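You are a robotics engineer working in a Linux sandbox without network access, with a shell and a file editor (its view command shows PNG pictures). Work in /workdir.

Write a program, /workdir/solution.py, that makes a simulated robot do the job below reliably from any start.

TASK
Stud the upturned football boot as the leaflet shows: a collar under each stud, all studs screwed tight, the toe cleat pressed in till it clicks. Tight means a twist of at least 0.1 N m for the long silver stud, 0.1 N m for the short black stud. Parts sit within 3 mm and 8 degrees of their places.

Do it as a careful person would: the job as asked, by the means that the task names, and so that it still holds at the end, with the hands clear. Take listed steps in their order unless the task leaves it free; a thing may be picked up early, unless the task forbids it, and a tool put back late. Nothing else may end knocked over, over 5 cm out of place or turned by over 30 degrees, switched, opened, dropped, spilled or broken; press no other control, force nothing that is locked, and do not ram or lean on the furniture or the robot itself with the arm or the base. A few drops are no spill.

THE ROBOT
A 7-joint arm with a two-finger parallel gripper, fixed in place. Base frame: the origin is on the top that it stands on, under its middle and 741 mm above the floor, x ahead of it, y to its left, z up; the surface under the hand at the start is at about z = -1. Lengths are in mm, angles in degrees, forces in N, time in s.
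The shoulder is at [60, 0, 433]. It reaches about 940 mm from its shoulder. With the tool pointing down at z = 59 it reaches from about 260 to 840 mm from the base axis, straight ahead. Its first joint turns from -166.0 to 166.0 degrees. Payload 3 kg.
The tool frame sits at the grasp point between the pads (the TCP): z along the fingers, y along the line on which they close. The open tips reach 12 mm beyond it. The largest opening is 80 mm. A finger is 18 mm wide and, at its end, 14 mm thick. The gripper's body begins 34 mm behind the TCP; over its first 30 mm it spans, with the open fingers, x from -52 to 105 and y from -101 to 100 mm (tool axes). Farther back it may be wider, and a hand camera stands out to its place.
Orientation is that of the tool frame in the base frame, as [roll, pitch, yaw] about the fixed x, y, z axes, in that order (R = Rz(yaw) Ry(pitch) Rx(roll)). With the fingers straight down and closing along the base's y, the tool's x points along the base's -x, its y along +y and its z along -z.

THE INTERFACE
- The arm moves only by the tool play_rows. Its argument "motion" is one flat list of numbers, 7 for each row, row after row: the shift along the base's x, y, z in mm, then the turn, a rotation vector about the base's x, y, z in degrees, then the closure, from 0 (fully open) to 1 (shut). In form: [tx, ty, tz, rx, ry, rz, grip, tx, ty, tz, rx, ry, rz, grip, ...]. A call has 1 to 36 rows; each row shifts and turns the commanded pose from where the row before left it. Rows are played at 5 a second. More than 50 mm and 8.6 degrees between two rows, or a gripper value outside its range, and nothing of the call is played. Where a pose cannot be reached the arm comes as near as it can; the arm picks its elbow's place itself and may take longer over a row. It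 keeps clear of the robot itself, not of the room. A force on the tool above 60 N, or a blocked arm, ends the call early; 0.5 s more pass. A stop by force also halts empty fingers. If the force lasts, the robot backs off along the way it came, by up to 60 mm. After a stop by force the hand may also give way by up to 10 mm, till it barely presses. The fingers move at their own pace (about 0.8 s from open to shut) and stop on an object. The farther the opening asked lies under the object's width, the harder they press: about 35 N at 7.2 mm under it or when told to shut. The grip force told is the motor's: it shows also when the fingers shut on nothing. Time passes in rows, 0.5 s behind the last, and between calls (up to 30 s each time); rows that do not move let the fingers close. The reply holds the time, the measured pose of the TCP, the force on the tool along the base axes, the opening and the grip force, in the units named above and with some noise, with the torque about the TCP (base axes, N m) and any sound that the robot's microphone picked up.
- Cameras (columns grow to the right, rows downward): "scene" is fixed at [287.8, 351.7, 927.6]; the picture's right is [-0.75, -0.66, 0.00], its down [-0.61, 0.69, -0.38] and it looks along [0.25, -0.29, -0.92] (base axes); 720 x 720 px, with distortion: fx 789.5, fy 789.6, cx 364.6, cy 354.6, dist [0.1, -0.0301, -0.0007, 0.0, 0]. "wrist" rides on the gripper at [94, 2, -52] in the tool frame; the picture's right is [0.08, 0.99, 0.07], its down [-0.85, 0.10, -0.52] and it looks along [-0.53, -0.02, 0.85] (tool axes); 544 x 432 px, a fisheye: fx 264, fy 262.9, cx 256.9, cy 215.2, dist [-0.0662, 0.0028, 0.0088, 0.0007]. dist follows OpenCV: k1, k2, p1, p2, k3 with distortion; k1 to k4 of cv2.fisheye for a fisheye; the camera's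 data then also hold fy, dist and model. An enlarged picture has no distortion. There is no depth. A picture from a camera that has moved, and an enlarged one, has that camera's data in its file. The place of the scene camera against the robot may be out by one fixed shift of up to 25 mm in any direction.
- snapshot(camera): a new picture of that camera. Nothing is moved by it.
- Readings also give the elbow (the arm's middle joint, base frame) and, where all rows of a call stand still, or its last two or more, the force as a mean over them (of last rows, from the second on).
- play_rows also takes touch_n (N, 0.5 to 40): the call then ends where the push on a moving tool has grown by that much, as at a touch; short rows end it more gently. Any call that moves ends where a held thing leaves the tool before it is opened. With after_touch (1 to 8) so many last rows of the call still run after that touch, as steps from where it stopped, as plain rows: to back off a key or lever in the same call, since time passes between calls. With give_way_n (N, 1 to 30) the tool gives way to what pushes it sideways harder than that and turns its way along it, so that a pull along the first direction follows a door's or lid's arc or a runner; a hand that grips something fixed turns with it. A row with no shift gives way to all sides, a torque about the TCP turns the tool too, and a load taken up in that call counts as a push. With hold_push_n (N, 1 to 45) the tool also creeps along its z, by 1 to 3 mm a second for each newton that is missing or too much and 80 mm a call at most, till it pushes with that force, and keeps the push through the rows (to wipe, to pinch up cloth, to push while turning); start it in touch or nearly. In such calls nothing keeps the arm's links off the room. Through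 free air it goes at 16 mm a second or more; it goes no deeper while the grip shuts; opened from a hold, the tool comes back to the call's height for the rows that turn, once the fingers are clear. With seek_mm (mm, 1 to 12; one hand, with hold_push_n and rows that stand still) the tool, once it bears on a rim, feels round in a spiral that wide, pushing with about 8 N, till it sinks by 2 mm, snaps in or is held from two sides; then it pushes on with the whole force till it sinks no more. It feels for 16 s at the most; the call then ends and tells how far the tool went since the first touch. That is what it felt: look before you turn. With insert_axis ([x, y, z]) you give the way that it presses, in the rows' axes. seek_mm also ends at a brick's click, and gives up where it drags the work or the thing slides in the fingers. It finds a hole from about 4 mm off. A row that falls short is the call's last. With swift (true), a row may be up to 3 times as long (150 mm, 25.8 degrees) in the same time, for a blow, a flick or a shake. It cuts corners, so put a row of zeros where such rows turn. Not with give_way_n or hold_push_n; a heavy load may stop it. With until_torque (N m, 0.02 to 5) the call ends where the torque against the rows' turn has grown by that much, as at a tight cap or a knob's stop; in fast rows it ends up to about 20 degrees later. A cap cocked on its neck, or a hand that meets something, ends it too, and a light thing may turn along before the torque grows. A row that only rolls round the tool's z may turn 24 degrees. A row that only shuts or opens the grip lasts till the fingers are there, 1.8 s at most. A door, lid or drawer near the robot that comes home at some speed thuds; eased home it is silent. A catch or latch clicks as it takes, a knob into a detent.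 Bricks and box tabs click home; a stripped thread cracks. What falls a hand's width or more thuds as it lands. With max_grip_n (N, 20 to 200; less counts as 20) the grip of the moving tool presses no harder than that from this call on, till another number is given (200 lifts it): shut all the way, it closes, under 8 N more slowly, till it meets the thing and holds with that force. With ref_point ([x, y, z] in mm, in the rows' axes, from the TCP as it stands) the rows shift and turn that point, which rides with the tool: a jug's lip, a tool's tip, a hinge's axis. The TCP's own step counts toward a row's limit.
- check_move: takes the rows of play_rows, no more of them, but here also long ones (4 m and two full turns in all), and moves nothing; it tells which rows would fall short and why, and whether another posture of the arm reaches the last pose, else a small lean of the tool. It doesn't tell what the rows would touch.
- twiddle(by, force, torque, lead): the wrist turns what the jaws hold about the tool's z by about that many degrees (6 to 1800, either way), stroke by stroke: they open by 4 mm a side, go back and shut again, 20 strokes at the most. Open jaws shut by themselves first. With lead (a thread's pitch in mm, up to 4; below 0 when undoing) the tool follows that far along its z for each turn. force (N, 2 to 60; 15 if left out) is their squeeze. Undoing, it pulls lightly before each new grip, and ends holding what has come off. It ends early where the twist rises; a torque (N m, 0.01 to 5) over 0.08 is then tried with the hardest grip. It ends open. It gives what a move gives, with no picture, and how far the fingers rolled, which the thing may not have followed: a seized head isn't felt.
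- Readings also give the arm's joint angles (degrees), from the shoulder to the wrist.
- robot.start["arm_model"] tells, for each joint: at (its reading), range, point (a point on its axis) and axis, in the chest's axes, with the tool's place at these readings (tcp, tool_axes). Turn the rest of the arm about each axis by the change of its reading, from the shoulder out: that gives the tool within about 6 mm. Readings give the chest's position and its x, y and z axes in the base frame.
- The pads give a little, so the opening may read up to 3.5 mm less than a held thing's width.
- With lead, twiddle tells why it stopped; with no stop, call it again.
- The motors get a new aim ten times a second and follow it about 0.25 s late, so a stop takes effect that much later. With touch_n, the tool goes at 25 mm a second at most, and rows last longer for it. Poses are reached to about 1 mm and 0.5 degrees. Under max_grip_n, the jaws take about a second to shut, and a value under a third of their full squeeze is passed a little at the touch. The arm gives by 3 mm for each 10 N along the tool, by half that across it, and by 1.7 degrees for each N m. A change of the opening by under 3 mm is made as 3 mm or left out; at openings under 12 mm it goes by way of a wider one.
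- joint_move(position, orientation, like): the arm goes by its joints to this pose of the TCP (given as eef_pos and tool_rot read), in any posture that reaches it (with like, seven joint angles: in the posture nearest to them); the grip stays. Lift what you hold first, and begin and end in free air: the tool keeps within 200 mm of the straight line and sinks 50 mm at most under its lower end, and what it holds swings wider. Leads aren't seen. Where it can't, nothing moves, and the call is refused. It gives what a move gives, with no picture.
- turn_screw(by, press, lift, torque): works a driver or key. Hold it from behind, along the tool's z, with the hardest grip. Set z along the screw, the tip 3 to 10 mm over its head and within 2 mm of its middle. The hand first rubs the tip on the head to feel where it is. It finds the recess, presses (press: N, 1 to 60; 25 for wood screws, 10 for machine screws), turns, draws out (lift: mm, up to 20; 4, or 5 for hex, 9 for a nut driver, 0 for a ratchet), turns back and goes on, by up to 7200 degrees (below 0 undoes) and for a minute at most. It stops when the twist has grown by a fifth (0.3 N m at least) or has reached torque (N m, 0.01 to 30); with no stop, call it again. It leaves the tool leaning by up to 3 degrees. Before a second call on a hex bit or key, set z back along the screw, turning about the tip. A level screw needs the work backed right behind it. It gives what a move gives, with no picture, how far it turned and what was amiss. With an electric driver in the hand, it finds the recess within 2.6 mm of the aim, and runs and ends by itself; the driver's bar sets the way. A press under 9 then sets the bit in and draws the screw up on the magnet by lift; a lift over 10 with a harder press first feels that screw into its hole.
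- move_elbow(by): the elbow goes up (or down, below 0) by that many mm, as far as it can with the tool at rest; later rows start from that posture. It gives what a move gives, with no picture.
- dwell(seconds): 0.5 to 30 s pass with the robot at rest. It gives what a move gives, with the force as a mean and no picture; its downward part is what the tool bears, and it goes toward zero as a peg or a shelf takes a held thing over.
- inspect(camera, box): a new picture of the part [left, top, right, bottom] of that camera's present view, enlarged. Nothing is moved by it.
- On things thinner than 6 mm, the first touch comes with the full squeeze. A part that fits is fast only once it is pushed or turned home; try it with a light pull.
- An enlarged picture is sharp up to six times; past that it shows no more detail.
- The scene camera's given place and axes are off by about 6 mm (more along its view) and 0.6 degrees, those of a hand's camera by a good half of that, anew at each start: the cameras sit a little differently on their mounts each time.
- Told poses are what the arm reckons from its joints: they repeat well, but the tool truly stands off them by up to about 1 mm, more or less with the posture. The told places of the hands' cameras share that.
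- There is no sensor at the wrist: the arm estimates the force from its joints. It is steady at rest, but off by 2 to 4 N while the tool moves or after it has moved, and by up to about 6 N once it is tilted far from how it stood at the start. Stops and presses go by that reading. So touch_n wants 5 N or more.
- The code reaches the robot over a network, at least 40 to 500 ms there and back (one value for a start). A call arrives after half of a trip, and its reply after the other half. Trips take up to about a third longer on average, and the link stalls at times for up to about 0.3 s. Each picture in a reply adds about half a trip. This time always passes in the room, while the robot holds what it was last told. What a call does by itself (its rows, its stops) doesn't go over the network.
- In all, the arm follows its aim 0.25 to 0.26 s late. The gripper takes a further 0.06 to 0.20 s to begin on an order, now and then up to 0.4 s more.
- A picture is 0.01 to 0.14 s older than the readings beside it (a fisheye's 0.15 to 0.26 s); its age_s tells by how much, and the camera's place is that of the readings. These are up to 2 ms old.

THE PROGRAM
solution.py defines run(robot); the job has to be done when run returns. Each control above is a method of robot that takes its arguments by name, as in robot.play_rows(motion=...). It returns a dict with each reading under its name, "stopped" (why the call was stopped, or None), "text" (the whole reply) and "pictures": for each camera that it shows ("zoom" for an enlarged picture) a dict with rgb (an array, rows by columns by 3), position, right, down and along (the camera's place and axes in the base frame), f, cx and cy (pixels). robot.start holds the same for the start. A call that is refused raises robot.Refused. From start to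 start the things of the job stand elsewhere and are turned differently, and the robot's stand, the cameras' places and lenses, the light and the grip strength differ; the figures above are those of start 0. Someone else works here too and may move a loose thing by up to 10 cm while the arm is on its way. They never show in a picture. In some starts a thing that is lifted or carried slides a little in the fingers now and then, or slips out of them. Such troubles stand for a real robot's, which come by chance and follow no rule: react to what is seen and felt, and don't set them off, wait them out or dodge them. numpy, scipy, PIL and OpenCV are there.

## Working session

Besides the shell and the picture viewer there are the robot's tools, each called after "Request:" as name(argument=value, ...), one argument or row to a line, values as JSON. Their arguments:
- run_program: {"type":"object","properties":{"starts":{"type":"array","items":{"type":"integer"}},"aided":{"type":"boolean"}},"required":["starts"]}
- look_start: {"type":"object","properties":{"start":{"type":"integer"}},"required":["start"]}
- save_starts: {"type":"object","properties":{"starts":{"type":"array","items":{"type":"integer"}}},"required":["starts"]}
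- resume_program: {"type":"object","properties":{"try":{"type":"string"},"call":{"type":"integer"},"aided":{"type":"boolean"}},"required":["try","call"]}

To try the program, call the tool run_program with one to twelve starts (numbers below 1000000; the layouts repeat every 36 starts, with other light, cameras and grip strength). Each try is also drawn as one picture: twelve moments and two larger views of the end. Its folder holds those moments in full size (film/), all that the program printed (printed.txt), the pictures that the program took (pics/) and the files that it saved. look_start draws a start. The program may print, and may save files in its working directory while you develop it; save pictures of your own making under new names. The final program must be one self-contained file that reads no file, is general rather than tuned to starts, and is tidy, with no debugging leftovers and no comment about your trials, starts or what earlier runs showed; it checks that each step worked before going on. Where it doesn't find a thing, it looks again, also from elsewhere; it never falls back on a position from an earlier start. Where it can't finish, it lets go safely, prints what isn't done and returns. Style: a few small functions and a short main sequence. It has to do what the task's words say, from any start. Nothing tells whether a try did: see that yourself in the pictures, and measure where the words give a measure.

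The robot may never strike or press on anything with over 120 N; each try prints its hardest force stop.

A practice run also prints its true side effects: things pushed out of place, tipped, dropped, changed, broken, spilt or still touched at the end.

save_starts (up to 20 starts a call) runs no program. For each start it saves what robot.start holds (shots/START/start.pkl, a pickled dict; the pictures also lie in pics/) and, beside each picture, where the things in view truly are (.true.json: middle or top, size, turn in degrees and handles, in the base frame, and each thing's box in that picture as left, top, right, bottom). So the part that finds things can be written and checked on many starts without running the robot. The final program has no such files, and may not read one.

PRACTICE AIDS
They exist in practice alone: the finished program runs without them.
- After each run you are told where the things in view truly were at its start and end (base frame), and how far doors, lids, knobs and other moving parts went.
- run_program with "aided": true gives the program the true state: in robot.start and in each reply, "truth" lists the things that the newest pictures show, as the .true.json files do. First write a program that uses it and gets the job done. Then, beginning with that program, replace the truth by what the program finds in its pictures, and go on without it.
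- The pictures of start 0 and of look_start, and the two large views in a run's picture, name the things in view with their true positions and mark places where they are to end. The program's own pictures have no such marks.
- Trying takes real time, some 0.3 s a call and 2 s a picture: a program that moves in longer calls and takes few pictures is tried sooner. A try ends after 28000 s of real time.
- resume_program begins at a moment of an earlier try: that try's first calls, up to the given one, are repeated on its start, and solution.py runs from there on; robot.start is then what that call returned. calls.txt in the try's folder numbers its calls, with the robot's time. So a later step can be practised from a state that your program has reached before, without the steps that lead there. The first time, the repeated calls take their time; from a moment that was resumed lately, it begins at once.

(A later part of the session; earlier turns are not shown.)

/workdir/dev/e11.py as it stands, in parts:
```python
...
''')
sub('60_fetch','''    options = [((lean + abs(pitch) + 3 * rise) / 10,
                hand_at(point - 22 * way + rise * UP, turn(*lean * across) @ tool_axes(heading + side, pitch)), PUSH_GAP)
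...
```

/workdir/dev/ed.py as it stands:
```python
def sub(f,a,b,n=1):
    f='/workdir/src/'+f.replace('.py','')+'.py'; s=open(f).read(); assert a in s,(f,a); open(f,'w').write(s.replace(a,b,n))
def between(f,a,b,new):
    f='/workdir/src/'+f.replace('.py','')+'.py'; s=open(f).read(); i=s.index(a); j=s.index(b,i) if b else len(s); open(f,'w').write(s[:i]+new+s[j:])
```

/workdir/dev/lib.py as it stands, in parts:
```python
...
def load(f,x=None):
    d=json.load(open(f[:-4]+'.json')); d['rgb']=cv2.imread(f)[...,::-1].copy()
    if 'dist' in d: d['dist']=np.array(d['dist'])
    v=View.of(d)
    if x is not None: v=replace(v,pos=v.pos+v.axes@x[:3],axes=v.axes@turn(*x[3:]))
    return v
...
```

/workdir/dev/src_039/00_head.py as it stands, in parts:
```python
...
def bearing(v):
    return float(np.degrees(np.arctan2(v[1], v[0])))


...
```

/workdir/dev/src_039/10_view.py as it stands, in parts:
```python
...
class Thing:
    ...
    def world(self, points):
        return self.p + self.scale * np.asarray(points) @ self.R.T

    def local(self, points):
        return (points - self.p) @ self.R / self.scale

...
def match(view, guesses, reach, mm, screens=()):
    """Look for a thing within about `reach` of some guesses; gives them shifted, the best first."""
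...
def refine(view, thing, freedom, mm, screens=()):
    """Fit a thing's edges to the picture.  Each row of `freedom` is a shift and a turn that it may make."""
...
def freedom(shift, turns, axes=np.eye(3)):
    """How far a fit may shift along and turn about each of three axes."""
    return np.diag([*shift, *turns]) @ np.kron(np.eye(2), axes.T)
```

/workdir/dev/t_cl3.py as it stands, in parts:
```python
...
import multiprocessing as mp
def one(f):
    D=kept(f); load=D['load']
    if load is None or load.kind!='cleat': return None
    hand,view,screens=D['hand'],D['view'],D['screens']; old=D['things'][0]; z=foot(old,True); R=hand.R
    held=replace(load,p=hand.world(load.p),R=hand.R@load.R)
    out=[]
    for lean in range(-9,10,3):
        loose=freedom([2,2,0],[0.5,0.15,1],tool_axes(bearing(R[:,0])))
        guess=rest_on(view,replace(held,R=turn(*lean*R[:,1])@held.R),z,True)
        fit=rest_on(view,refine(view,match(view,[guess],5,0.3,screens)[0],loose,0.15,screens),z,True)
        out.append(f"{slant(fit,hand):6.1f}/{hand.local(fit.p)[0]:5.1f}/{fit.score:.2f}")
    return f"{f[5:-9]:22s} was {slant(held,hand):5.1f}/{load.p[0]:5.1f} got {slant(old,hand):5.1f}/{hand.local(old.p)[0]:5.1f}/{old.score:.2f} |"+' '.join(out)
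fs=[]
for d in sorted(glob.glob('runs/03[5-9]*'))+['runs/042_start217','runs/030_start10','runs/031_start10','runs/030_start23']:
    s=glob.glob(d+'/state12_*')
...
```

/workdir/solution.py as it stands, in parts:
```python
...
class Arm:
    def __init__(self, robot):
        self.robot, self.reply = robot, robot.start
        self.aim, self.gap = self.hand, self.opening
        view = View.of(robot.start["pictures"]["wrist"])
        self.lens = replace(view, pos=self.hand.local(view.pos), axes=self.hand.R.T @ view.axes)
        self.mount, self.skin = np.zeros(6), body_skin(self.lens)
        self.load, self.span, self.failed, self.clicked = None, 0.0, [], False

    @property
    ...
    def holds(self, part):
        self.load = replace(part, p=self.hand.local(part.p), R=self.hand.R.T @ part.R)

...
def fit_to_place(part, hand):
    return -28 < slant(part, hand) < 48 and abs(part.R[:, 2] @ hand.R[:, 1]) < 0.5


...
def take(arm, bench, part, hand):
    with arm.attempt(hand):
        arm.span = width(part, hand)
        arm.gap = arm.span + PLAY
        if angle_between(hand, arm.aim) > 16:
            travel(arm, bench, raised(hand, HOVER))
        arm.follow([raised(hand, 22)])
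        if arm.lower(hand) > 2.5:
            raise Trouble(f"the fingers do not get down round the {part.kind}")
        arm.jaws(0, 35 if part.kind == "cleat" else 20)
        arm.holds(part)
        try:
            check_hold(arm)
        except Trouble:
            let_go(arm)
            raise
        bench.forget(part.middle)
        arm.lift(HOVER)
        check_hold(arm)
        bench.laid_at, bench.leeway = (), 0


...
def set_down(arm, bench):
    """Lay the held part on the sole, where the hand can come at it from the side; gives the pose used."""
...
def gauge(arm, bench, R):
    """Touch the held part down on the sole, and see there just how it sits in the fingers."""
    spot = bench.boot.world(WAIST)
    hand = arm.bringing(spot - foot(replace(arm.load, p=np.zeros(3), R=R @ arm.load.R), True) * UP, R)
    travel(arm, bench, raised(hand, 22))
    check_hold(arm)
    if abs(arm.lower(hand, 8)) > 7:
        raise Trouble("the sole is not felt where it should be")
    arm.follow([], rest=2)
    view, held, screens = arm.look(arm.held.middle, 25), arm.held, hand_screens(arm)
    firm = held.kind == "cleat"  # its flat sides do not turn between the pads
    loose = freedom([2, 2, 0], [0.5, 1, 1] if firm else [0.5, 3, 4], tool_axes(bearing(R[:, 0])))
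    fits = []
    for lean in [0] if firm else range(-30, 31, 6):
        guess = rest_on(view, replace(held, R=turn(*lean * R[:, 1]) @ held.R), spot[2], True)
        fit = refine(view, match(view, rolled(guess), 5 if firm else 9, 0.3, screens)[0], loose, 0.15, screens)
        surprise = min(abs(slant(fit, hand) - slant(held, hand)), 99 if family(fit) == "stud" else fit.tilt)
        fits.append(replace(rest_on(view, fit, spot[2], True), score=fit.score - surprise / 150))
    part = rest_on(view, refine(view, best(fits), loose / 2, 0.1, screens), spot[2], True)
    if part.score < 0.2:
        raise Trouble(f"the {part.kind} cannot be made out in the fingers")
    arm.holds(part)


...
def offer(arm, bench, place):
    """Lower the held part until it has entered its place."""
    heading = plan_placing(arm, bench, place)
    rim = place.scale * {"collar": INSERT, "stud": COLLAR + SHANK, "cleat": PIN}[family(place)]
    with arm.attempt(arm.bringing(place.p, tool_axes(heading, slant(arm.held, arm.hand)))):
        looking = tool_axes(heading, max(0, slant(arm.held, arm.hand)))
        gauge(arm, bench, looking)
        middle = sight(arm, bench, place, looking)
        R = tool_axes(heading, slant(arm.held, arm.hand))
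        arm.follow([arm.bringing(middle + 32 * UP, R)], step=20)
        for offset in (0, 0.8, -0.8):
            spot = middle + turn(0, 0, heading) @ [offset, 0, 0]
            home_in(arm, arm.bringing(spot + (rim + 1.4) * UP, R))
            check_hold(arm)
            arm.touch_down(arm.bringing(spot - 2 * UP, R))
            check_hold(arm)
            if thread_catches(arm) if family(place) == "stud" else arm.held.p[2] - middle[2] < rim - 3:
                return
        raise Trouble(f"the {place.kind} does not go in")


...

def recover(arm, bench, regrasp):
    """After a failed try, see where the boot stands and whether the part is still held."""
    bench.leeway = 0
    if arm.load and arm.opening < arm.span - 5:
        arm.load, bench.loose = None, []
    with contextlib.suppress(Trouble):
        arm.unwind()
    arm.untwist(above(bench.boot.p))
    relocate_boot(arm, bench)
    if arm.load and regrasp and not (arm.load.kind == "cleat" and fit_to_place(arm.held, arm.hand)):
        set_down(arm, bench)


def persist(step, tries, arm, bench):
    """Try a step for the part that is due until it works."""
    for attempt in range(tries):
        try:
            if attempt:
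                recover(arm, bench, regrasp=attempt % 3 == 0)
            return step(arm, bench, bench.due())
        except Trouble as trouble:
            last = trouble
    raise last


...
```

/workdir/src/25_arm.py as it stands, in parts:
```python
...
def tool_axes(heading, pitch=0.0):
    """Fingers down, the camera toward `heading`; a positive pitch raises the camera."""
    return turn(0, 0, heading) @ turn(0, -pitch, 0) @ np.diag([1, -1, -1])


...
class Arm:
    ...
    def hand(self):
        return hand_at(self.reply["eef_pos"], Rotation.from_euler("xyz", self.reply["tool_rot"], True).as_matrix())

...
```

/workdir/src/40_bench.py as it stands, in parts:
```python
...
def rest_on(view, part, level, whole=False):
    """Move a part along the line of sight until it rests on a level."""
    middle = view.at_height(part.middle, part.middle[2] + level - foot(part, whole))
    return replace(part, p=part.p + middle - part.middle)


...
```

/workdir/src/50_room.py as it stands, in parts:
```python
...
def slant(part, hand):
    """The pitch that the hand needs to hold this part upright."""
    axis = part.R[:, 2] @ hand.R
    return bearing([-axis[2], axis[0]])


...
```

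```bash
cd /workdir; time OMP_NUM_THREADS=1 python3 dev/t_cl3.py | sed 's/_start/_/; s/  */ /g'
```

```text
035_79/f1091 was -0.0/ -0.2 got -0.2/ -0.6/0.71 | 9.0/ -1.7/0.58 6.0/ -2.4/0.45 3.0/ -2.0/0.67 -0.0/ -0.6/0.67 -2.9/ -0.3/0.55 -6.0/ 1.2/0.52 -9.0/ 3.4/0.43
035_85/f0569 was 25.1/ -4.6 got 24.2/ -4.7/0.84 | 34.1/ -3.9/0.67 31.1/ -4.8/0.61 28.1/ -4.9/0.68 25.1/ -4.9/0.84 22.1/ -4.3/0.83 19.1/ -3.6/0.80 16.2/ -3.1/0.45
035_87/f0601 was 25.1/ -3.7 got 22.2/ -3.6/0.87 | 34.1/ -2.9/0.64 31.1/ -3.0/0.76 28.1/ -4.3/0.73 25.1/ -4.2/0.64 22.0/ -3.6/0.79 19.1/ -3.1/0.70 16.1/ -2.3/0.69
035_88/f0582 was -5.2/ 0.5 got -6.7/ -0.4/0.76 | 3.8/ -4.4/0.32 0.8/ -3.2/0.43 -2.2/ -0.5/0.37 -5.3/ -0.5/0.77 -8.3/ -0.4/0.71 -11.2/ 0.6/0.63 -14.2/ 2.5/0.53
035_89/f0571 was 45.0/ -9.3 got 44.5/ -9.4/0.61 | 54.0/ -9.4/0.52 51.0/ -9.4/0.59 48.0/-11.2/0.58 45.0/ -9.5/0.54 42.0/-10.9/0.62 39.0/-10.5/0.62 36.0/-10.0/0.67
035_91/f0500 was 0.2/ -0.1 got -1.1/ 0.4/0.72 | 9.2/ -1.3/0.70 6.2/ -0.9/0.42 3.2/ -0.7/0.43 0.1/ 0.2/0.66 -2.7/ 1.0/0.58 -5.8/ 2.4/0.56 -8.8/ 3.7/0.46
035_96/f0622 was 25.0/ -5.3 got 23.3/ -5.3/0.80 | 34.0/ -4.8/0.73 31.0/ -5.0/0.78 28.0/ -5.6/0.78 25.0/ -5.6/0.79 22.0/ -5.1/0.78 19.0/ -4.5/0.67 16.0/ -3.9/0.62
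035_97/f0571 was 0.0/ 0.2 got -0.5/ -0.9/0.69 | 9.0/ -2.9/0.63 6.0/ -1.8/0.64 3.0/ -1.5/0.59 -0.1/ -1.9/0.65 -2.9/ -0.7/0.55 -6.0/ 1.5/0.49 -9.0/ 2.7/0.49
035_98/f0635 was -0.0/ 0.4 got -0.6/ -0.1/0.83 | 9.0/ -1.3/0.59 6.0/ -1.0/0.74 3.0/ -0.7/0.73 -0.0/ -0.4/0.79 -3.0/ 0.9/0.74 -6.0/ 1.5/0.74 -9.0/ 3.3/0.56
038_120/f0596 was -0.0/ 0.2 got -0.5/ -1.0/0.68 | 9.0/ -2.9/0.54 6.0/ -1.8/0.66 3.0/ -2.3/0.47 -0.1/ -1.1/0.58 -3.0/ -0.8/0.46 -6.0/ -0.6/0.44 -9.0/ 1.8/0.49
038_121/f0648 was 20.3/ -2.4 got 17.5/ -2.2/0.95 | 29.3/ -1.5/0.65 26.3/ -2.8/0.52 23.3/ -2.2/0.57 20.2/ -2.6/0.91 17.3/ -2.1/0.90 14.4/ -1.6/0.89 11.3/ -0.9/0.78
038_122/f0600 was -4.9/ 1.4 got -6.2/ 1.0/0.84 | 4.1/ 1.5/0.30 1.1/ 1.3/0.52 -1.9/ 1.0/0.48 -5.0/ 0.8/0.77 -7.9/ 1.7/0.81 -10.9/ 2.2/0.75 -13.8/ 4.2/0.64
038_123/f0575 was 25.1/ -4.2 got 22.2/ -4.0/0.86 | 34.1/ -4.6/0.50 31.1/ -4.7/0.58 28.1/ -4.7/0.70 25.1/ -4.7/0.80 22.1/ -4.0/0.83 19.1/ -3.4/0.80 16.1/ -3.1/0.62
038_124/f0611 was -0.2/ 0.5 got -2.1/ 0.2/0.85 | 8.8/ -2.6/0.32 5.8/ -2.3/0.27 2.8/ -0.9/0.43 -0.3/ -0.1/0.79 -3.1/ 0.6/0.87 -6.2/ 1.1/0.82 -9.1/ 3.0/0.61
038_125/f0553 was 45.0/ -8.5 got 45.6/ -9.0/0.70 | 54.0/ -8.5/0.64 51.0/ -8.6/0.67 48.0/ -8.8/0.57 45.0/ -9.0/0.61 42.0/ -8.5/0.63 39.0/ -9.0/0.43 36.0/ -8.5/0.65
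038_129/f0558 was 24.9/ -4.1 got 23.8/ -4.5/0.66 | 33.9/ -4.5/0.44 30.9/ -4.6/0.50 27.9/ -4.7/0.46 24.9/ -4.7/0.49 21.9/ -4.1/0.45 18.9/ -3.5/0.80 15.9/ -2.9/0.76
038_133/f0542 was 0.3/ -0.3 got -0.4/ -0.0/0.72 | 9.3/ -1.3/0.57 6.3/ -1.9/0.51 3.2/ 1.1/0.58 0.2/ -0.3/0.74 -2.7/ 1.0/0.74 -5.7/ 2.4/0.49 -8.7/ 3.0/0.56
038_141/f0562 was -5.2/ 0.4 got -6.6/ 0.2/0.82 | 3.8/ -4.3/0.36 0.8/ -2.9/0.45 -2.2/ -2.9/0.45 -5.2/ -0.4/0.72 -8.1/ 0.8/0.87 -11.2/ 2.1/0.47 -14.2/ 3.3/0.55
038_151/f1590 was -0.2/ 0.2 got -2.4/ -0.0/0.82 | 8.8/ -3.0/0.29 5.8/ -2.7/0.36 2.8/ -2.3/0.37 -0.3/ -0.9/0.62 -3.1/ 0.3/0.77 -6.2/ 1.7/0.58 -9.2/ 2.2/0.50
038_90/f0612 was 14.7/ -2.0 got 12.2/ -1.7/0.72 | 23.7/ -2.7/0.53 20.7/ -2.6/0.73 17.7/ -2.6/0.65 14.6/ -2.4/0.74 11.7/ -1.6/0.70 8.7/ -0.7/0.79 5.7/ -0.6/0.65
039_127/f0514 was -0.0/ 0.0 got -0.9/ -0.3/0.74 | 9.0/ -2.8/0.63 6.0/ -2.4/0.63 3.0/ -1.1/0.61 -0.1/ -0.6/0.73 -3.0/ -0.2/0.71 -6.0/ 1.1/0.72 -9.0/ 3.5/0.55
039_128/f0578 was 25.0/ -4.6 got 21.5/ -3.7/0.92 | 34.0/ -4.3/0.69 31.0/ -4.4/0.61 28.0/ -4.3/0.79 25.0/ -4.5/0.76 21.9/ -3.8/0.90 19.0/ -3.2/0.90 16.1/ -2.6/0.76
039_130/f0618 was -4.9/ 0.5 got -6.3/ -1.1/0.81 | 4.1/ -5.5/0.46 1.1/ -5.2/0.41 -1.9/ -3.1/0.43 -5.1/ -1.5/0.75 -7.9/ -0.4/0.81 -10.9/ -0.1/0.61 -13.9/ 1.3/0.50
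039_131/f0677 was -0.3/ 0.0 got -0.4/ -0.5/0.68 | 8.7/ -3.9/0.10 5.7/ -2.2/0.46 2.7/ 0.3/0.36 -0.3/ -0.6/0.61 -3.2/ -0.2/0.58 -6.3/ 2.0/0.65 -9.3/ 3.1/0.62
039_132/f0591 was 5.1/ -1.4 got 3.2/ -1.7/0.48 | 14.1/ -3.4/0.41 11.1/ -3.0/0.54 8.1/ -2.9/0.52 5.1/ -1.8/0.48 2.1/ -1.6/0.51 -0.8/ -0.7/0.56 -3.9/ 0.8/0.42
039_134/f0538 was -0.1/ 0.4 got -0.3/ -0.6/0.78 | 8.9/ -1.8/0.35 5.9/ -1.5/0.41 2.9/ -1.2/0.51 -0.1/ -0.7/0.81 -3.1/ -0.1/0.74 -6.1/ 1.9/0.46 -9.1/ 3.0/0.55
039_135/f0618 was 15.1/ -1.8 got 12.6/ -1.6/0.77 | 24.1/ 0.0/0.60 21.1/ -2.6/0.48 18.1/ -2.5/0.46 15.1/ -1.8/0.55 12.1/ -1.5/0.75 9.1/ -1.0/0.72 6.1/ 0.2/0.55
039_138/f0587 was 39.9/ -7.7 got 40.0/ -9.5/0.76 | 48.9/ -9.0/0.79 45.9/ -9.2/0.79 42.9/ -9.4/0.81 39.9/ -9.5/0.75 36.9/ -9.8/0.68 33.9/ -9.3/0.61 30.9/ -8.0/0.74
039_138/f0603 was 40.0/ -9.5 got 40.2/ -8.2/0.71 | 49.0/ -7.7/0.65 46.0/ -7.8/0.75 43.0/ -8.0/0.76 40.0/ -8.2/0.76 37.0/ -7.7/0.71 34.0/ -7.1/0.68 31.0/ -6.7/0.66
039_142/f0524 was 45.0/ -9.0 got 44.7/ -9.4/0.57 | 54.0/ -9.1/0.66 51.0/ -9.1/0.59 48.0/ -9.3/0.62 45.0/ -9.4/0.48 42.0/ -9.0/0.67 39.0/ -8.5/0.32 36.0/ -8.1/0.27
039_147/f0648 was -15.1/ 2.1 got -17.2/ 2.2/0.77 | -6.1/ -1.1/0.44 -9.2/ -0.9/0.62 -12.1/ 0.2/0.58 -15.1/ 2.3/0.49 -18.0/ 2.4/0.72 -21.1/ 3.6/0.68 -24.1/ 4.1/0.66
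042_217/f0587 was -20.0/ 3.0 got -17.3/ 0.9/0.70 | -11.0/ -2.7/0.38 -14.0/ 1.4/0.57 -17.1/ 0.8/0.70 -20.1/ 2.3/0.75 -23.0/ 4.1/0.47 -26.0/ 4.6/0.70 -29.0/ 5.7/0.44
042_217/f0600 was -17.3/ 0.9 got -14.4/ -0.6/0.71 | -8.3/ -3.2/0.33 -11.3/ -0.5/0.21 -14.3/ -0.6/0.68 -17.3/ 0.7/0.53 -20.4/ 2.2/0.77 -23.4/ 3.4/0.73 -26.3/ 4.5/0.71
042_217/f0613 was -14.4/ -0.6 got -12.4/ -1.1/0.66 | -5.4/ -4.2/0.41 -8.4/ -1.5/0.14 -11.5/ -1.5/0.62 -14.4/ -0.3/0.68 -17.4/ 2.4/0.31 -20.5/ 2.5/0.75 -23.4/ 3.6/0.75
042_217/f0646 was -12.4/ -1.1 got -13.0/ -0.5/0.60 | -3.4/ -5.5/0.49 -6.4/ -4.2/0.49 -9.4/ -2.9/0.64 -12.5/ -0.7/0.58 -15.5/ 0.7/0.44 -18.5/ 1.2/0.72 -21.5/ 2.3/0.62
042_217/f0679 was -13.0/ -0.5 got -12.7/ -1.3/0.53 | -4.0/ -5.9/0.55 -7.0/ -3.9/0.55 -10.0/ -3.1/0.50 -13.0/ -1.3/0.57 -16.0/ 0.1/0.62 -19.0/ 0.7/0.73 -21.8/ 3.1/0.68
030_10/f0552 was 44.8/ -9.5 got 24.7/ -7.5/0.70 | 53.8/-10.0/0.54 50.8/-10.0/0.45 47.8/-10.2/0.46 44.8/-10.4/0.52 41.8/ -9.9/0.35 38.8/ -9.4/0.50 35.8/ -9.0/0.65
030_10/f0578 was 24.7/ -7.5 got 20.6/-11.2/0.70 | 33.8/-10.4/0.56 30.7/-10.5/0.52 27.7/-10.5/0.64 24.8/-10.6/0.66 21.7/-11.3/0.73 18.8/-10.8/0.71 15.7/ -9.9/0.72
030_10/f0591 was 20.6/-11.2 got 24.3/-11.6/0.85 | 29.6/-10.7/0.81 26.6/-11.6/0.82 23.6/-11.7/0.80 20.6/-12.3/0.78 17.6/-10.9/0.63 14.6/-11.7/0.59 11.6/-11.4/0.65
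030_10/f0614 was 24.3/-11.6 got 24.1/-10.2/0.68 | 33.3/-10.1/0.47 30.3/-10.3/0.67 27.3/-10.2/0.67 24.3/-10.2/0.69 21.3/ -9.6/0.69 18.3/-10.2/0.67 15.3/ -9.4/0.68
030_10/f0646 was 24.1/-10.2 got 24.4/-11.7/0.84 | 33.1/-10.4/0.76 30.1/-10.6/0.78 27.1/-10.5/0.69 24.1/-11.7/0.82 21.2/-11.1/0.76 18.1/-10.3/0.68 15.1/ -9.6/0.53
031_10/f0530 was 44.9/ -9.3 got 45.3/-11.0/0.59 | 53.9/ -9.8/0.66 50.9/ -9.9/0.65 47.9/-10.1/0.70 44.9/-11.0/0.52 41.9/-10.6/0.56 38.9/-10.1/0.54 35.9/ -9.7/0.47
031_10/f0543 was 45.3/-11.0 got 45.2/-10.2/0.77 | 54.3/ -9.8/0.75 51.3/ -9.9/0.72 48.3/-10.0/0.76 45.3/-10.2/0.77 42.3/ -9.7/0.69 39.3/-10.1/0.70 36.3/ -9.7/0.69
030_23/f0777 was -0.1/ -0.1 got 21.4/ -3.4/0.81 | 8.9/ -2.3/0.38 5.9/ -1.7/0.60 2.9/ -0.0/0.18 -0.2/ -0.6/0.81 -3.2/ 0.1/0.68 -6.1/ 1.1/0.65 -9.1/ 2.7/0.70
030_23/f0805 was 21.4/ -3.4 got -2.8/ 0.4/0.77 | 30.4/ -5.5/0.38 27.5/ -5.5/0.39 24.5/ -5.5/0.42 21.5/ -5.5/0.44 18.4/ -4.8/0.43 15.5/ -4.1/0.41 12.5/ -3.4/0.52
real	0m6.276s
user	0m9.918s
sys	0m1.925s
```

```bash
cd /workdir; python3 - <<'E'
s=open('dev/t_cl3.py').read()
a=s.index("    for lean in range"); b=s.index("    return f\"{f[5")
s=s[:a]+'''    for f1,f2 in (1,.5),(.15,.075),(.3,.15),(.5,.25),(.15,.5),(.15,1):
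        A=tool_axes(bearing(R[:,0]))
        guess=rest_on(view,held,z,True)
        fit=rest_on(view,refine(view,match(view,[guess],5,0.3,screens)[0],freedom([2,2,0],[0.5,f1,1],A),0.15,screens),z,True)
        fit=rest_on(view,refine(view,fit,freedom([1,1,0],[0.25,f2,.5],A),0.1,screens),z,True)
        out.append(d(fit,hand))
'''+s[b:]
s=s.replace("def one(f):",'''def d(fit,hand): return f"{slant(fit,hand):6.1f}/{hand.local(fit.world([0,0,-7]))[0]:5.1f}/{fit.score:.2f}"
def one(f):''').replace("was {slant(held,hand):5.1f}/{load.p[0]:5.1f} got {slant(old,hand):5.1f}/{hand.local(old.p)[0]:5.1f}/{old.score:.2f}","was {d(held,hand)[:-5]} got {d(old,hand)}").replace(",'runs/030_start10'","")
open('dev/t_cl4.py','w').write(s)
E
OMP_NUM_THREADS=1 python3 dev/t_cl4.py | sed 's/_start/_/; s/\/ */\//g; s/  */ /g'; grep -l "state" dev/x*.py
```

```text
dev/x6.py
dev/x7.py
dev/x8.py
dev/x9.py
multiprocessing.pool.RemoteTraceback: 
"""
Traceback (most recent call last):
  File "/workdir/dev/t_cl4.py", line 15, in one
    out.append(d(fit,hand))
               ~^^^^^^^^^^
TypeError: 'str' object is not callable
"""

The above exception was the direct cause of the following exception:

Traceback (most recent call last):
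  File "/workdir/dev/t_cl4.py", line 23, in <module>
    for r in p.imap(one,fs):
             ~~~~~~^^^^^^^^
TypeError: 'str' object is not callable
```

```bash
cd /workdir; sed -i 's/\bd(/dd(/g' dev/t_cl4.py; OMP_NUM_THREADS=1 python3 dev/t_cl4.py | sed 's/_start/_/; s/\/ */\//g; s/  */ /g'; cat dev/x9.py | cut -c1-200 | head -30
```

```text
035_79/f1091 was -0.0/-0.2 got -0.2/-0.6/0.71 | -0.2/-0.6/0.70 -0.0/-0.6/0.71 -0.1/-0.6/0.70 -0.1/-0.6/0.70 -0.2/-0.6/0.71 -0.2/-0.6/0.71
035_85/f0569 was 25.1/-7.4 got 24.2/-7.4/0.84 | 24.2/-7.4/0.84 25.1/-7.7/0.83 25.0/-7.6/0.83 24.8/-7.6/0.83 24.8/-7.6/0.83 24.3/-7.4/0.84
035_87/f0601 was 25.1/-6.6 got 22.2/-6.2/0.87 | 22.2/-6.2/0.87 25.0/-7.1/0.89 24.9/-7.0/0.84 24.4/-6.8/0.78 24.4/-6.8/0.82 22.5/-6.3/0.82
035_88/f0582 was -5.2/1.1 got -6.7/0.4/0.76 | -6.7/0.4/0.76 -5.3/0.2/0.58 -5.8/0.0/0.75 -6.4/0.3/0.74 -6.3/0.2/0.67 -6.4/0.3/0.66
035_89/f0571 was 45.0/-14.4 got 44.5/-14.4/0.61 | 44.4/-14.4/0.64 45.0/-14.6/0.61 44.9/-14.6/0.62 44.8/-14.5/0.63 44.7/-14.5/0.63 44.3/-14.4/0.64
035_91/f0500 was 0.2/-0.2 got -1.1/0.5/0.72 | -1.2/0.6/0.71 0.1/-0.2/0.73 -0.2/-0.0/0.72 -1.0/0.5/0.73 -0.9/0.4/0.72 -1.0/0.5/0.71
035_96/f0622 was 25.0/-8.0 got 23.3/-7.9/0.80 | 23.5/-7.9/0.80 25.0/-8.4/0.80 24.8/-8.3/0.81 24.5/-8.2/0.81 24.4/-8.2/0.81 23.5/-7.9/0.80
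035_97/f0571 was 0.0/0.2 got -0.5/-0.9/0.69 | -2.4/-0.5/0.72 -0.1/-1.9/0.54 -0.5/-1.7/0.62 -1.8/-0.8/0.69 -1.7/-0.8/0.73 -2.0/-0.7/0.74
035_98/f0635 was -0.0/0.4 got -0.6/-0.0/0.83 | -0.7/-0.0/0.83 -0.1/-0.3/0.79 -0.2/-0.2/0.80 -0.5/-0.1/0.81 -0.3/-0.2/0.80 -0.4/-0.2/0.81
038_120/f0596 was -0.0/0.2 got -0.5/-0.9/0.68 | -0.5/-0.9/0.69 -0.1/-1.1/0.70 -0.3/-1.0/0.69 -0.4/-0.9/0.69 -0.5/-0.9/0.68 -0.6/-0.8/0.68
038_121/f0648 was 20.3/-4.7 got 17.5/-4.2/0.95 | 17.4/-4.1/0.95 20.2/-4.8/0.79 20.1/-4.7/0.79 19.7/-4.7/0.89 19.8/-4.7/0.92 18.1/-4.3/0.94
038_122/f0600 was -4.9/2.0 got -6.2/1.7/0.84 | -6.2/1.7/0.84 -5.0/1.3/0.77 -5.5/1.4/0.83 -5.9/1.7/0.84 -5.9/1.7/0.82 -6.0/1.7/0.82
038_123/f0575 was 25.1/-7.1 got 22.2/-6.6/0.86 | 22.2/-6.6/0.87 25.1/-7.6/0.84 24.9/-7.3/0.82 24.5/-7.2/0.80 24.3/-7.3/0.84 22.7/-6.8/0.85
038_124/f0611 was -0.2/0.5 got -2.1/0.4/0.85 | -2.0/0.4/0.84 -0.3/0.2/0.49 -0.8/-0.2/0.82 -1.6/0.3/0.84 -1.5/0.2/0.84 -1.8/0.4/0.84
038_125/f0553 was 45.0/-13.6 got 45.6/-14.1/0.70 | 45.6/-14.1/0.67 45.0/-14.1/0.69 45.0/-14.1/0.67 45.2/-14.1/0.68 45.1/-14.1/0.69 45.4/-14.1/0.69
038_129/f0558 was 24.9/-6.8 got 23.8/-7.1/0.66 | 23.8/-7.1/0.66 24.9/-7.5/0.54 24.8/-7.4/0.53 24.6/-7.3/0.67 24.5/-7.4/0.53 23.8/-7.1/0.50
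038_133/f0542 was 0.3/-0.3 got -0.4/0.0/0.72 | -1.2/0.5/0.73 0.2/-0.3/0.75 -0.1/-0.2/0.76 -0.8/0.3/0.72 -0.1/-0.2/0.74 -0.1/-0.2/0.74
038_141/f0562 was -5.2/1.1 got -6.6/1.0/0.82 | -6.6/1.0/0.82 -5.3/0.3/0.64 -5.6/0.6/0.76 -6.3/0.8/0.77 -6.0/0.7/0.67 -6.3/0.9/0.67
038_151/f1590 was -0.2/0.2 got -2.4/0.3/0.82 | -2.4/0.3/0.82 -0.3/-0.9/0.59 -0.9/-0.3/0.63 -2.0/0.1/0.80 -1.9/0.1/0.79 -2.0/0.2/0.79
038_90/f0612 was 14.7/-3.8 got 12.2/-3.2/0.72 | 12.1/-3.2/0.72 14.6/-4.2/0.77 14.3/-3.9/0.74 13.2/-3.5/0.78 13.3/-3.6/0.78 12.7/-3.4/0.72
039_127/f0514 was -0.0/0.0 got -0.9/-0.2/0.74 | -0.9/-0.2/0.74 -0.2/-0.7/0.73 -0.5/-0.4/0.74 -0.8/-0.3/0.74 -0.7/-0.3/0.73 -0.8/-0.3/0.74
039_128/f0578 was 25.0/-7.6 got 21.5/-6.4/0.92 | 21.5/-6.4/0.91 25.0/-7.5/0.82 25.0/-7.5/0.81 24.9/-7.5/0.81 24.7/-7.5/0.77 24.3/-7.4/0.77
039_130/f0618 was -4.9/1.1 got -6.3/-0.3/0.81 | -6.3/-0.3/0.80 -5.1/-0.9/0.78 -5.7/-0.6/0.78 -6.1/-0.4/0.80 -6.0/-0.4/0.78 -6.1/-0.4/0.78
039_131/f0677 was -0.3/0.0 got -0.4/-0.5/0.68 | -0.4/-0.5/0.68 -0.3/-0.5/0.69 -0.3/-0.5/0.69 -0.4/-0.5/0.68 -0.4/-0.5/0.68 -0.4/-0.5/0.68
039_132/f0591 was 5.1/-2.0 got 3.2/-2.0/0.48 | 3.3/-2.1/0.49 5.1/-2.3/0.40 5.0/-2.4/0.41 4.5/-2.6/0.58 5.2/-2.3/0.41 5.2/-2.3/0.41
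039_134/f0538 was -0.1/0.4 got -0.3/-0.6/0.78 | -0.3/-0.6/0.77 -0.1/-0.7/0.75 -0.2/-0.7/0.75 -0.3/-0.6/0.76 -0.3/-0.6/0.75 -0.4/-0.6/0.75
039_135/f0618 was 15.1/-3.6 got 12.6/-3.1/0.77 | 12.5/-3.1/0.75 15.1/-3.5/0.41 15.0/-3.5/0.41 14.6/-3.5/0.42 14.9/-3.6/0.41 13.6/-3.3/0.69
039_138/f0587 was 39.9/-12.4 got 40.0/-14.2/0.76 | 40.0/-14.2/0.77 39.9/-14.2/0.76 39.9/-14.2/0.76 39.9/-14.2/0.77 39.9/-14.2/0.76 40.0/-14.2/0.77
039_138/f0603 was 40.0/-14.2 got 40.2/-12.9/0.71 | 40.1/-12.9/0.72 40.0/-12.9/0.72 40.0/-12.9/0.72 40.0/-12.9/0.72 40.0/-12.9/0.72 40.2/-12.9/0.72
039_142/f0524 was 45.0/-13.7 got 44.7/-14.1/0.57 | 44.7/-14.1/0.68 45.0/-14.2/0.69 45.0/-14.2/0.62 44.9/-14.2/0.62 44.9/-14.1/0.68 44.7/-14.1/0.68
039_147/f0648 was -15.1/3.9 got -17.2/4.2/0.77 | -17.2/4.2/0.77 -15.1/4.3/0.52 -15.5/3.5/0.44 -16.8/4.1/0.76 -14.7/4.2/0.54 -14.6/4.2/0.54
042_217/f0587 was -20.0/5.6 got -17.3/3.1/0.70 | -17.3/3.1/0.69 -20.2/5.0/0.74 -20.7/5.2/0.74 -21.0/5.2/0.71 -21.1/5.2/0.73 -21.2/5.2/0.73
042_217/f0600 was -17.3/3.1 got -14.4/1.3/0.71 | -14.4/1.3/0.71 -17.3/2.9/0.50 -17.4/2.9/0.50 -17.4/2.9/0.50 -17.4/2.9/0.50 -17.4/3.0/0.50
042_217/f0613 was -14.4/1.3 got -12.4/0.5/0.66 | -12.5/0.4/0.66 -14.4/1.5/0.48 -14.3/1.5/0.48 -12.8/0.6/0.67 -13.1/0.7/0.68 -12.6/0.5/0.67
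042_217/f0646 was -12.4/0.5 got -13.0/1.2/0.60 | -13.1/1.3/0.60 -12.5/1.0/0.56 -12.7/1.1/0.58 -12.9/1.2/0.60 -12.9/1.2/0.60 -13.0/1.3/0.61
042_217/f0679 was -13.0/1.2 got -12.7/0.4/0.53 | -12.9/0.4/0.53 -12.9/0.4/0.54 -12.9/0.4/0.53 -12.9/0.4/0.52 -12.9/0.4/0.54 -12.8/0.3/0.54
031_10/f0530 was 44.9/-14.1 got 45.3/-15.8/0.59 | 45.2/-15.9/0.57 44.9/-15.8/0.57 44.9/-15.8/0.58 45.0/-15.8/0.58 45.0/-15.8/0.57 45.2/-15.8/0.58
031_10/f0543 was 45.3/-15.8 got 45.2/-15.0/0.77 | 45.2/-15.0/0.77 45.3/-15.0/0.77 45.3/-15.0/0.77 45.3/-15.0/0.77 45.3/-15.0/0.77 45.2/-15.0/0.77
030_23/f0777 was -0.1/-0.1 got 21.4/-5.8/0.81 | -2.1/0.4/0.74 -0.2/-0.6/0.80 -0.6/-0.3/0.72 -1.6/0.3/0.75 -1.5/0.2/0.76 -1.7/0.3/0.77
030_23/f0805 was 21.4/-5.8 got -2.8/0.7/0.77 | 21.7/-8.0/0.40 21.5/-7.9/0.38 21.5/-8.0/0.38 21.5/-8.0/0.39 21.6/-8.0/0.39 21.9/-8.0/0.40
from lib import *
arm,bench=world_of(glob.glob('/workdir/runs/028_start9/state07*')[0])
p=[p for p in bench.loose if p.kind=='orange collar'][0]; note(p)
ob=bench.obstacles(p.middle); rows=[]
for c,h,g in grasps(bench,p):
    f=finger_room(h,g,ob); b=body_room(arm,h,ob); hd,pi=attitude(h); s=distance(ob,h.world(arm.skin))
    if s>0: rows.append((round(hd),round(pi),round(f,1),round(b,1),round(s,1),posture(h).round(),in_reach(h)))
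for r in sorted(rows,key=lambda r:-r[5][5])[:40]: print(*r)
```

```bash
cd /workdir/dev; cp -r ../src src_040; cat > e12.py <<'E'
from ed import *
sub('70_fit','[0.5, 1, 1] if firm','[0.5, 0.5, 1] if firm')
sub('70_fit','for offset in (0, 0.8, -0.8):','for offset in [0, 0.8, -0.8] + [1.6, -1.6] * (place.kind == "cleat"):')
sub('25_arm','''        self.load, self.span, self.failed, self.clicked = None, 0.0, [], False
''','''        self.load = self.load_as_taken = None
        self.span, self.failed, self.clicked = 0.0, [], False
''')
sub('60_fetch','''        arm.holds(part)
        try:
''','''        arm.holds(part)
        arm.load_as_taken = arm.load
        try:
''')
sub('80_main','''    if arm.load and regrasp and not (arm.load.kind == "cleat" and fit_to_place(arm.held, arm.hand)):
        set_down(arm, bench)
''','''    if arm.load and afresh:
        if arm.load.kind == "cleat" and fit_to_place(arm.held, arm.hand):  # it would not stand on its pins
            arm.load = replace(arm.load, R=arm.load_as_taken.R)
        else:
            set_down(arm, bench)
''')
sub('80_main','def recover(arm, bench, regrasp):','def recover(arm, bench, afresh):')
sub('80_main','regrasp=attempt','afresh=attempt')
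E
python3 e12.py; cd ..; python3 mkfinal.py; python3 -c "import solution"; diff dev/final_040.py solution.py; grep -n "holds(" solution.py
```

```text
unused local press_in {'bench'}
unused def __init__
unused def __init__
longest 120 lines 1525 over 120: 0
423c423,424
<         self.load, self.span, self.failed, self.clicked = None, 0.0, [], False
---
>         self.load = self.load_as_taken = None
>         self.span, self.failed, self.clicked = 0.0, [], False
1205a1207
>         arm.load_as_taken = arm.load
1333c1335
<     loose = freedom([2, 2, 0], [0.5, 1, 1] if firm else [0.5, 3, 4], tool_axes(bearing(R[:, 0])))
---
>     loose = freedom([2, 2, 0], [0.5, 0.5, 1] if firm else [0.5, 3, 4], tool_axes(bearing(R[:, 0])))
1393c1395
<         for offset in (0, 0.8, -0.8):
---
>         for offset in [0, 0.8, -0.8] + [1.6, -1.6] * (place.kind == "cleat"):
1463c1465
< def recover(arm, bench, regrasp):
---
> def recover(arm, bench, afresh):
1472,1473c1474,1478
<     if arm.load and regrasp and not (arm.load.kind == "cleat" and fit_to_place(arm.held, arm.hand)):
<         set_down(arm, bench)
---
>     if arm.load and afresh:
>         if arm.load.kind == "cleat" and fit_to_place(arm.held, arm.hand):  # it would not stand on its pins
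>             arm.load = replace(arm.load, R=arm.load_as_taken.R)
>         else:
>             set_down(arm, bench)
1481c1486
<                 recover(arm, bench, regrasp=attempt % 3 == 0)
---
>                 recover(arm, bench, afresh=attempt % 3 == 0)
446:    def holds(self, part):
1206:        arm.holds(part)
1345:    arm.holds(part)
```

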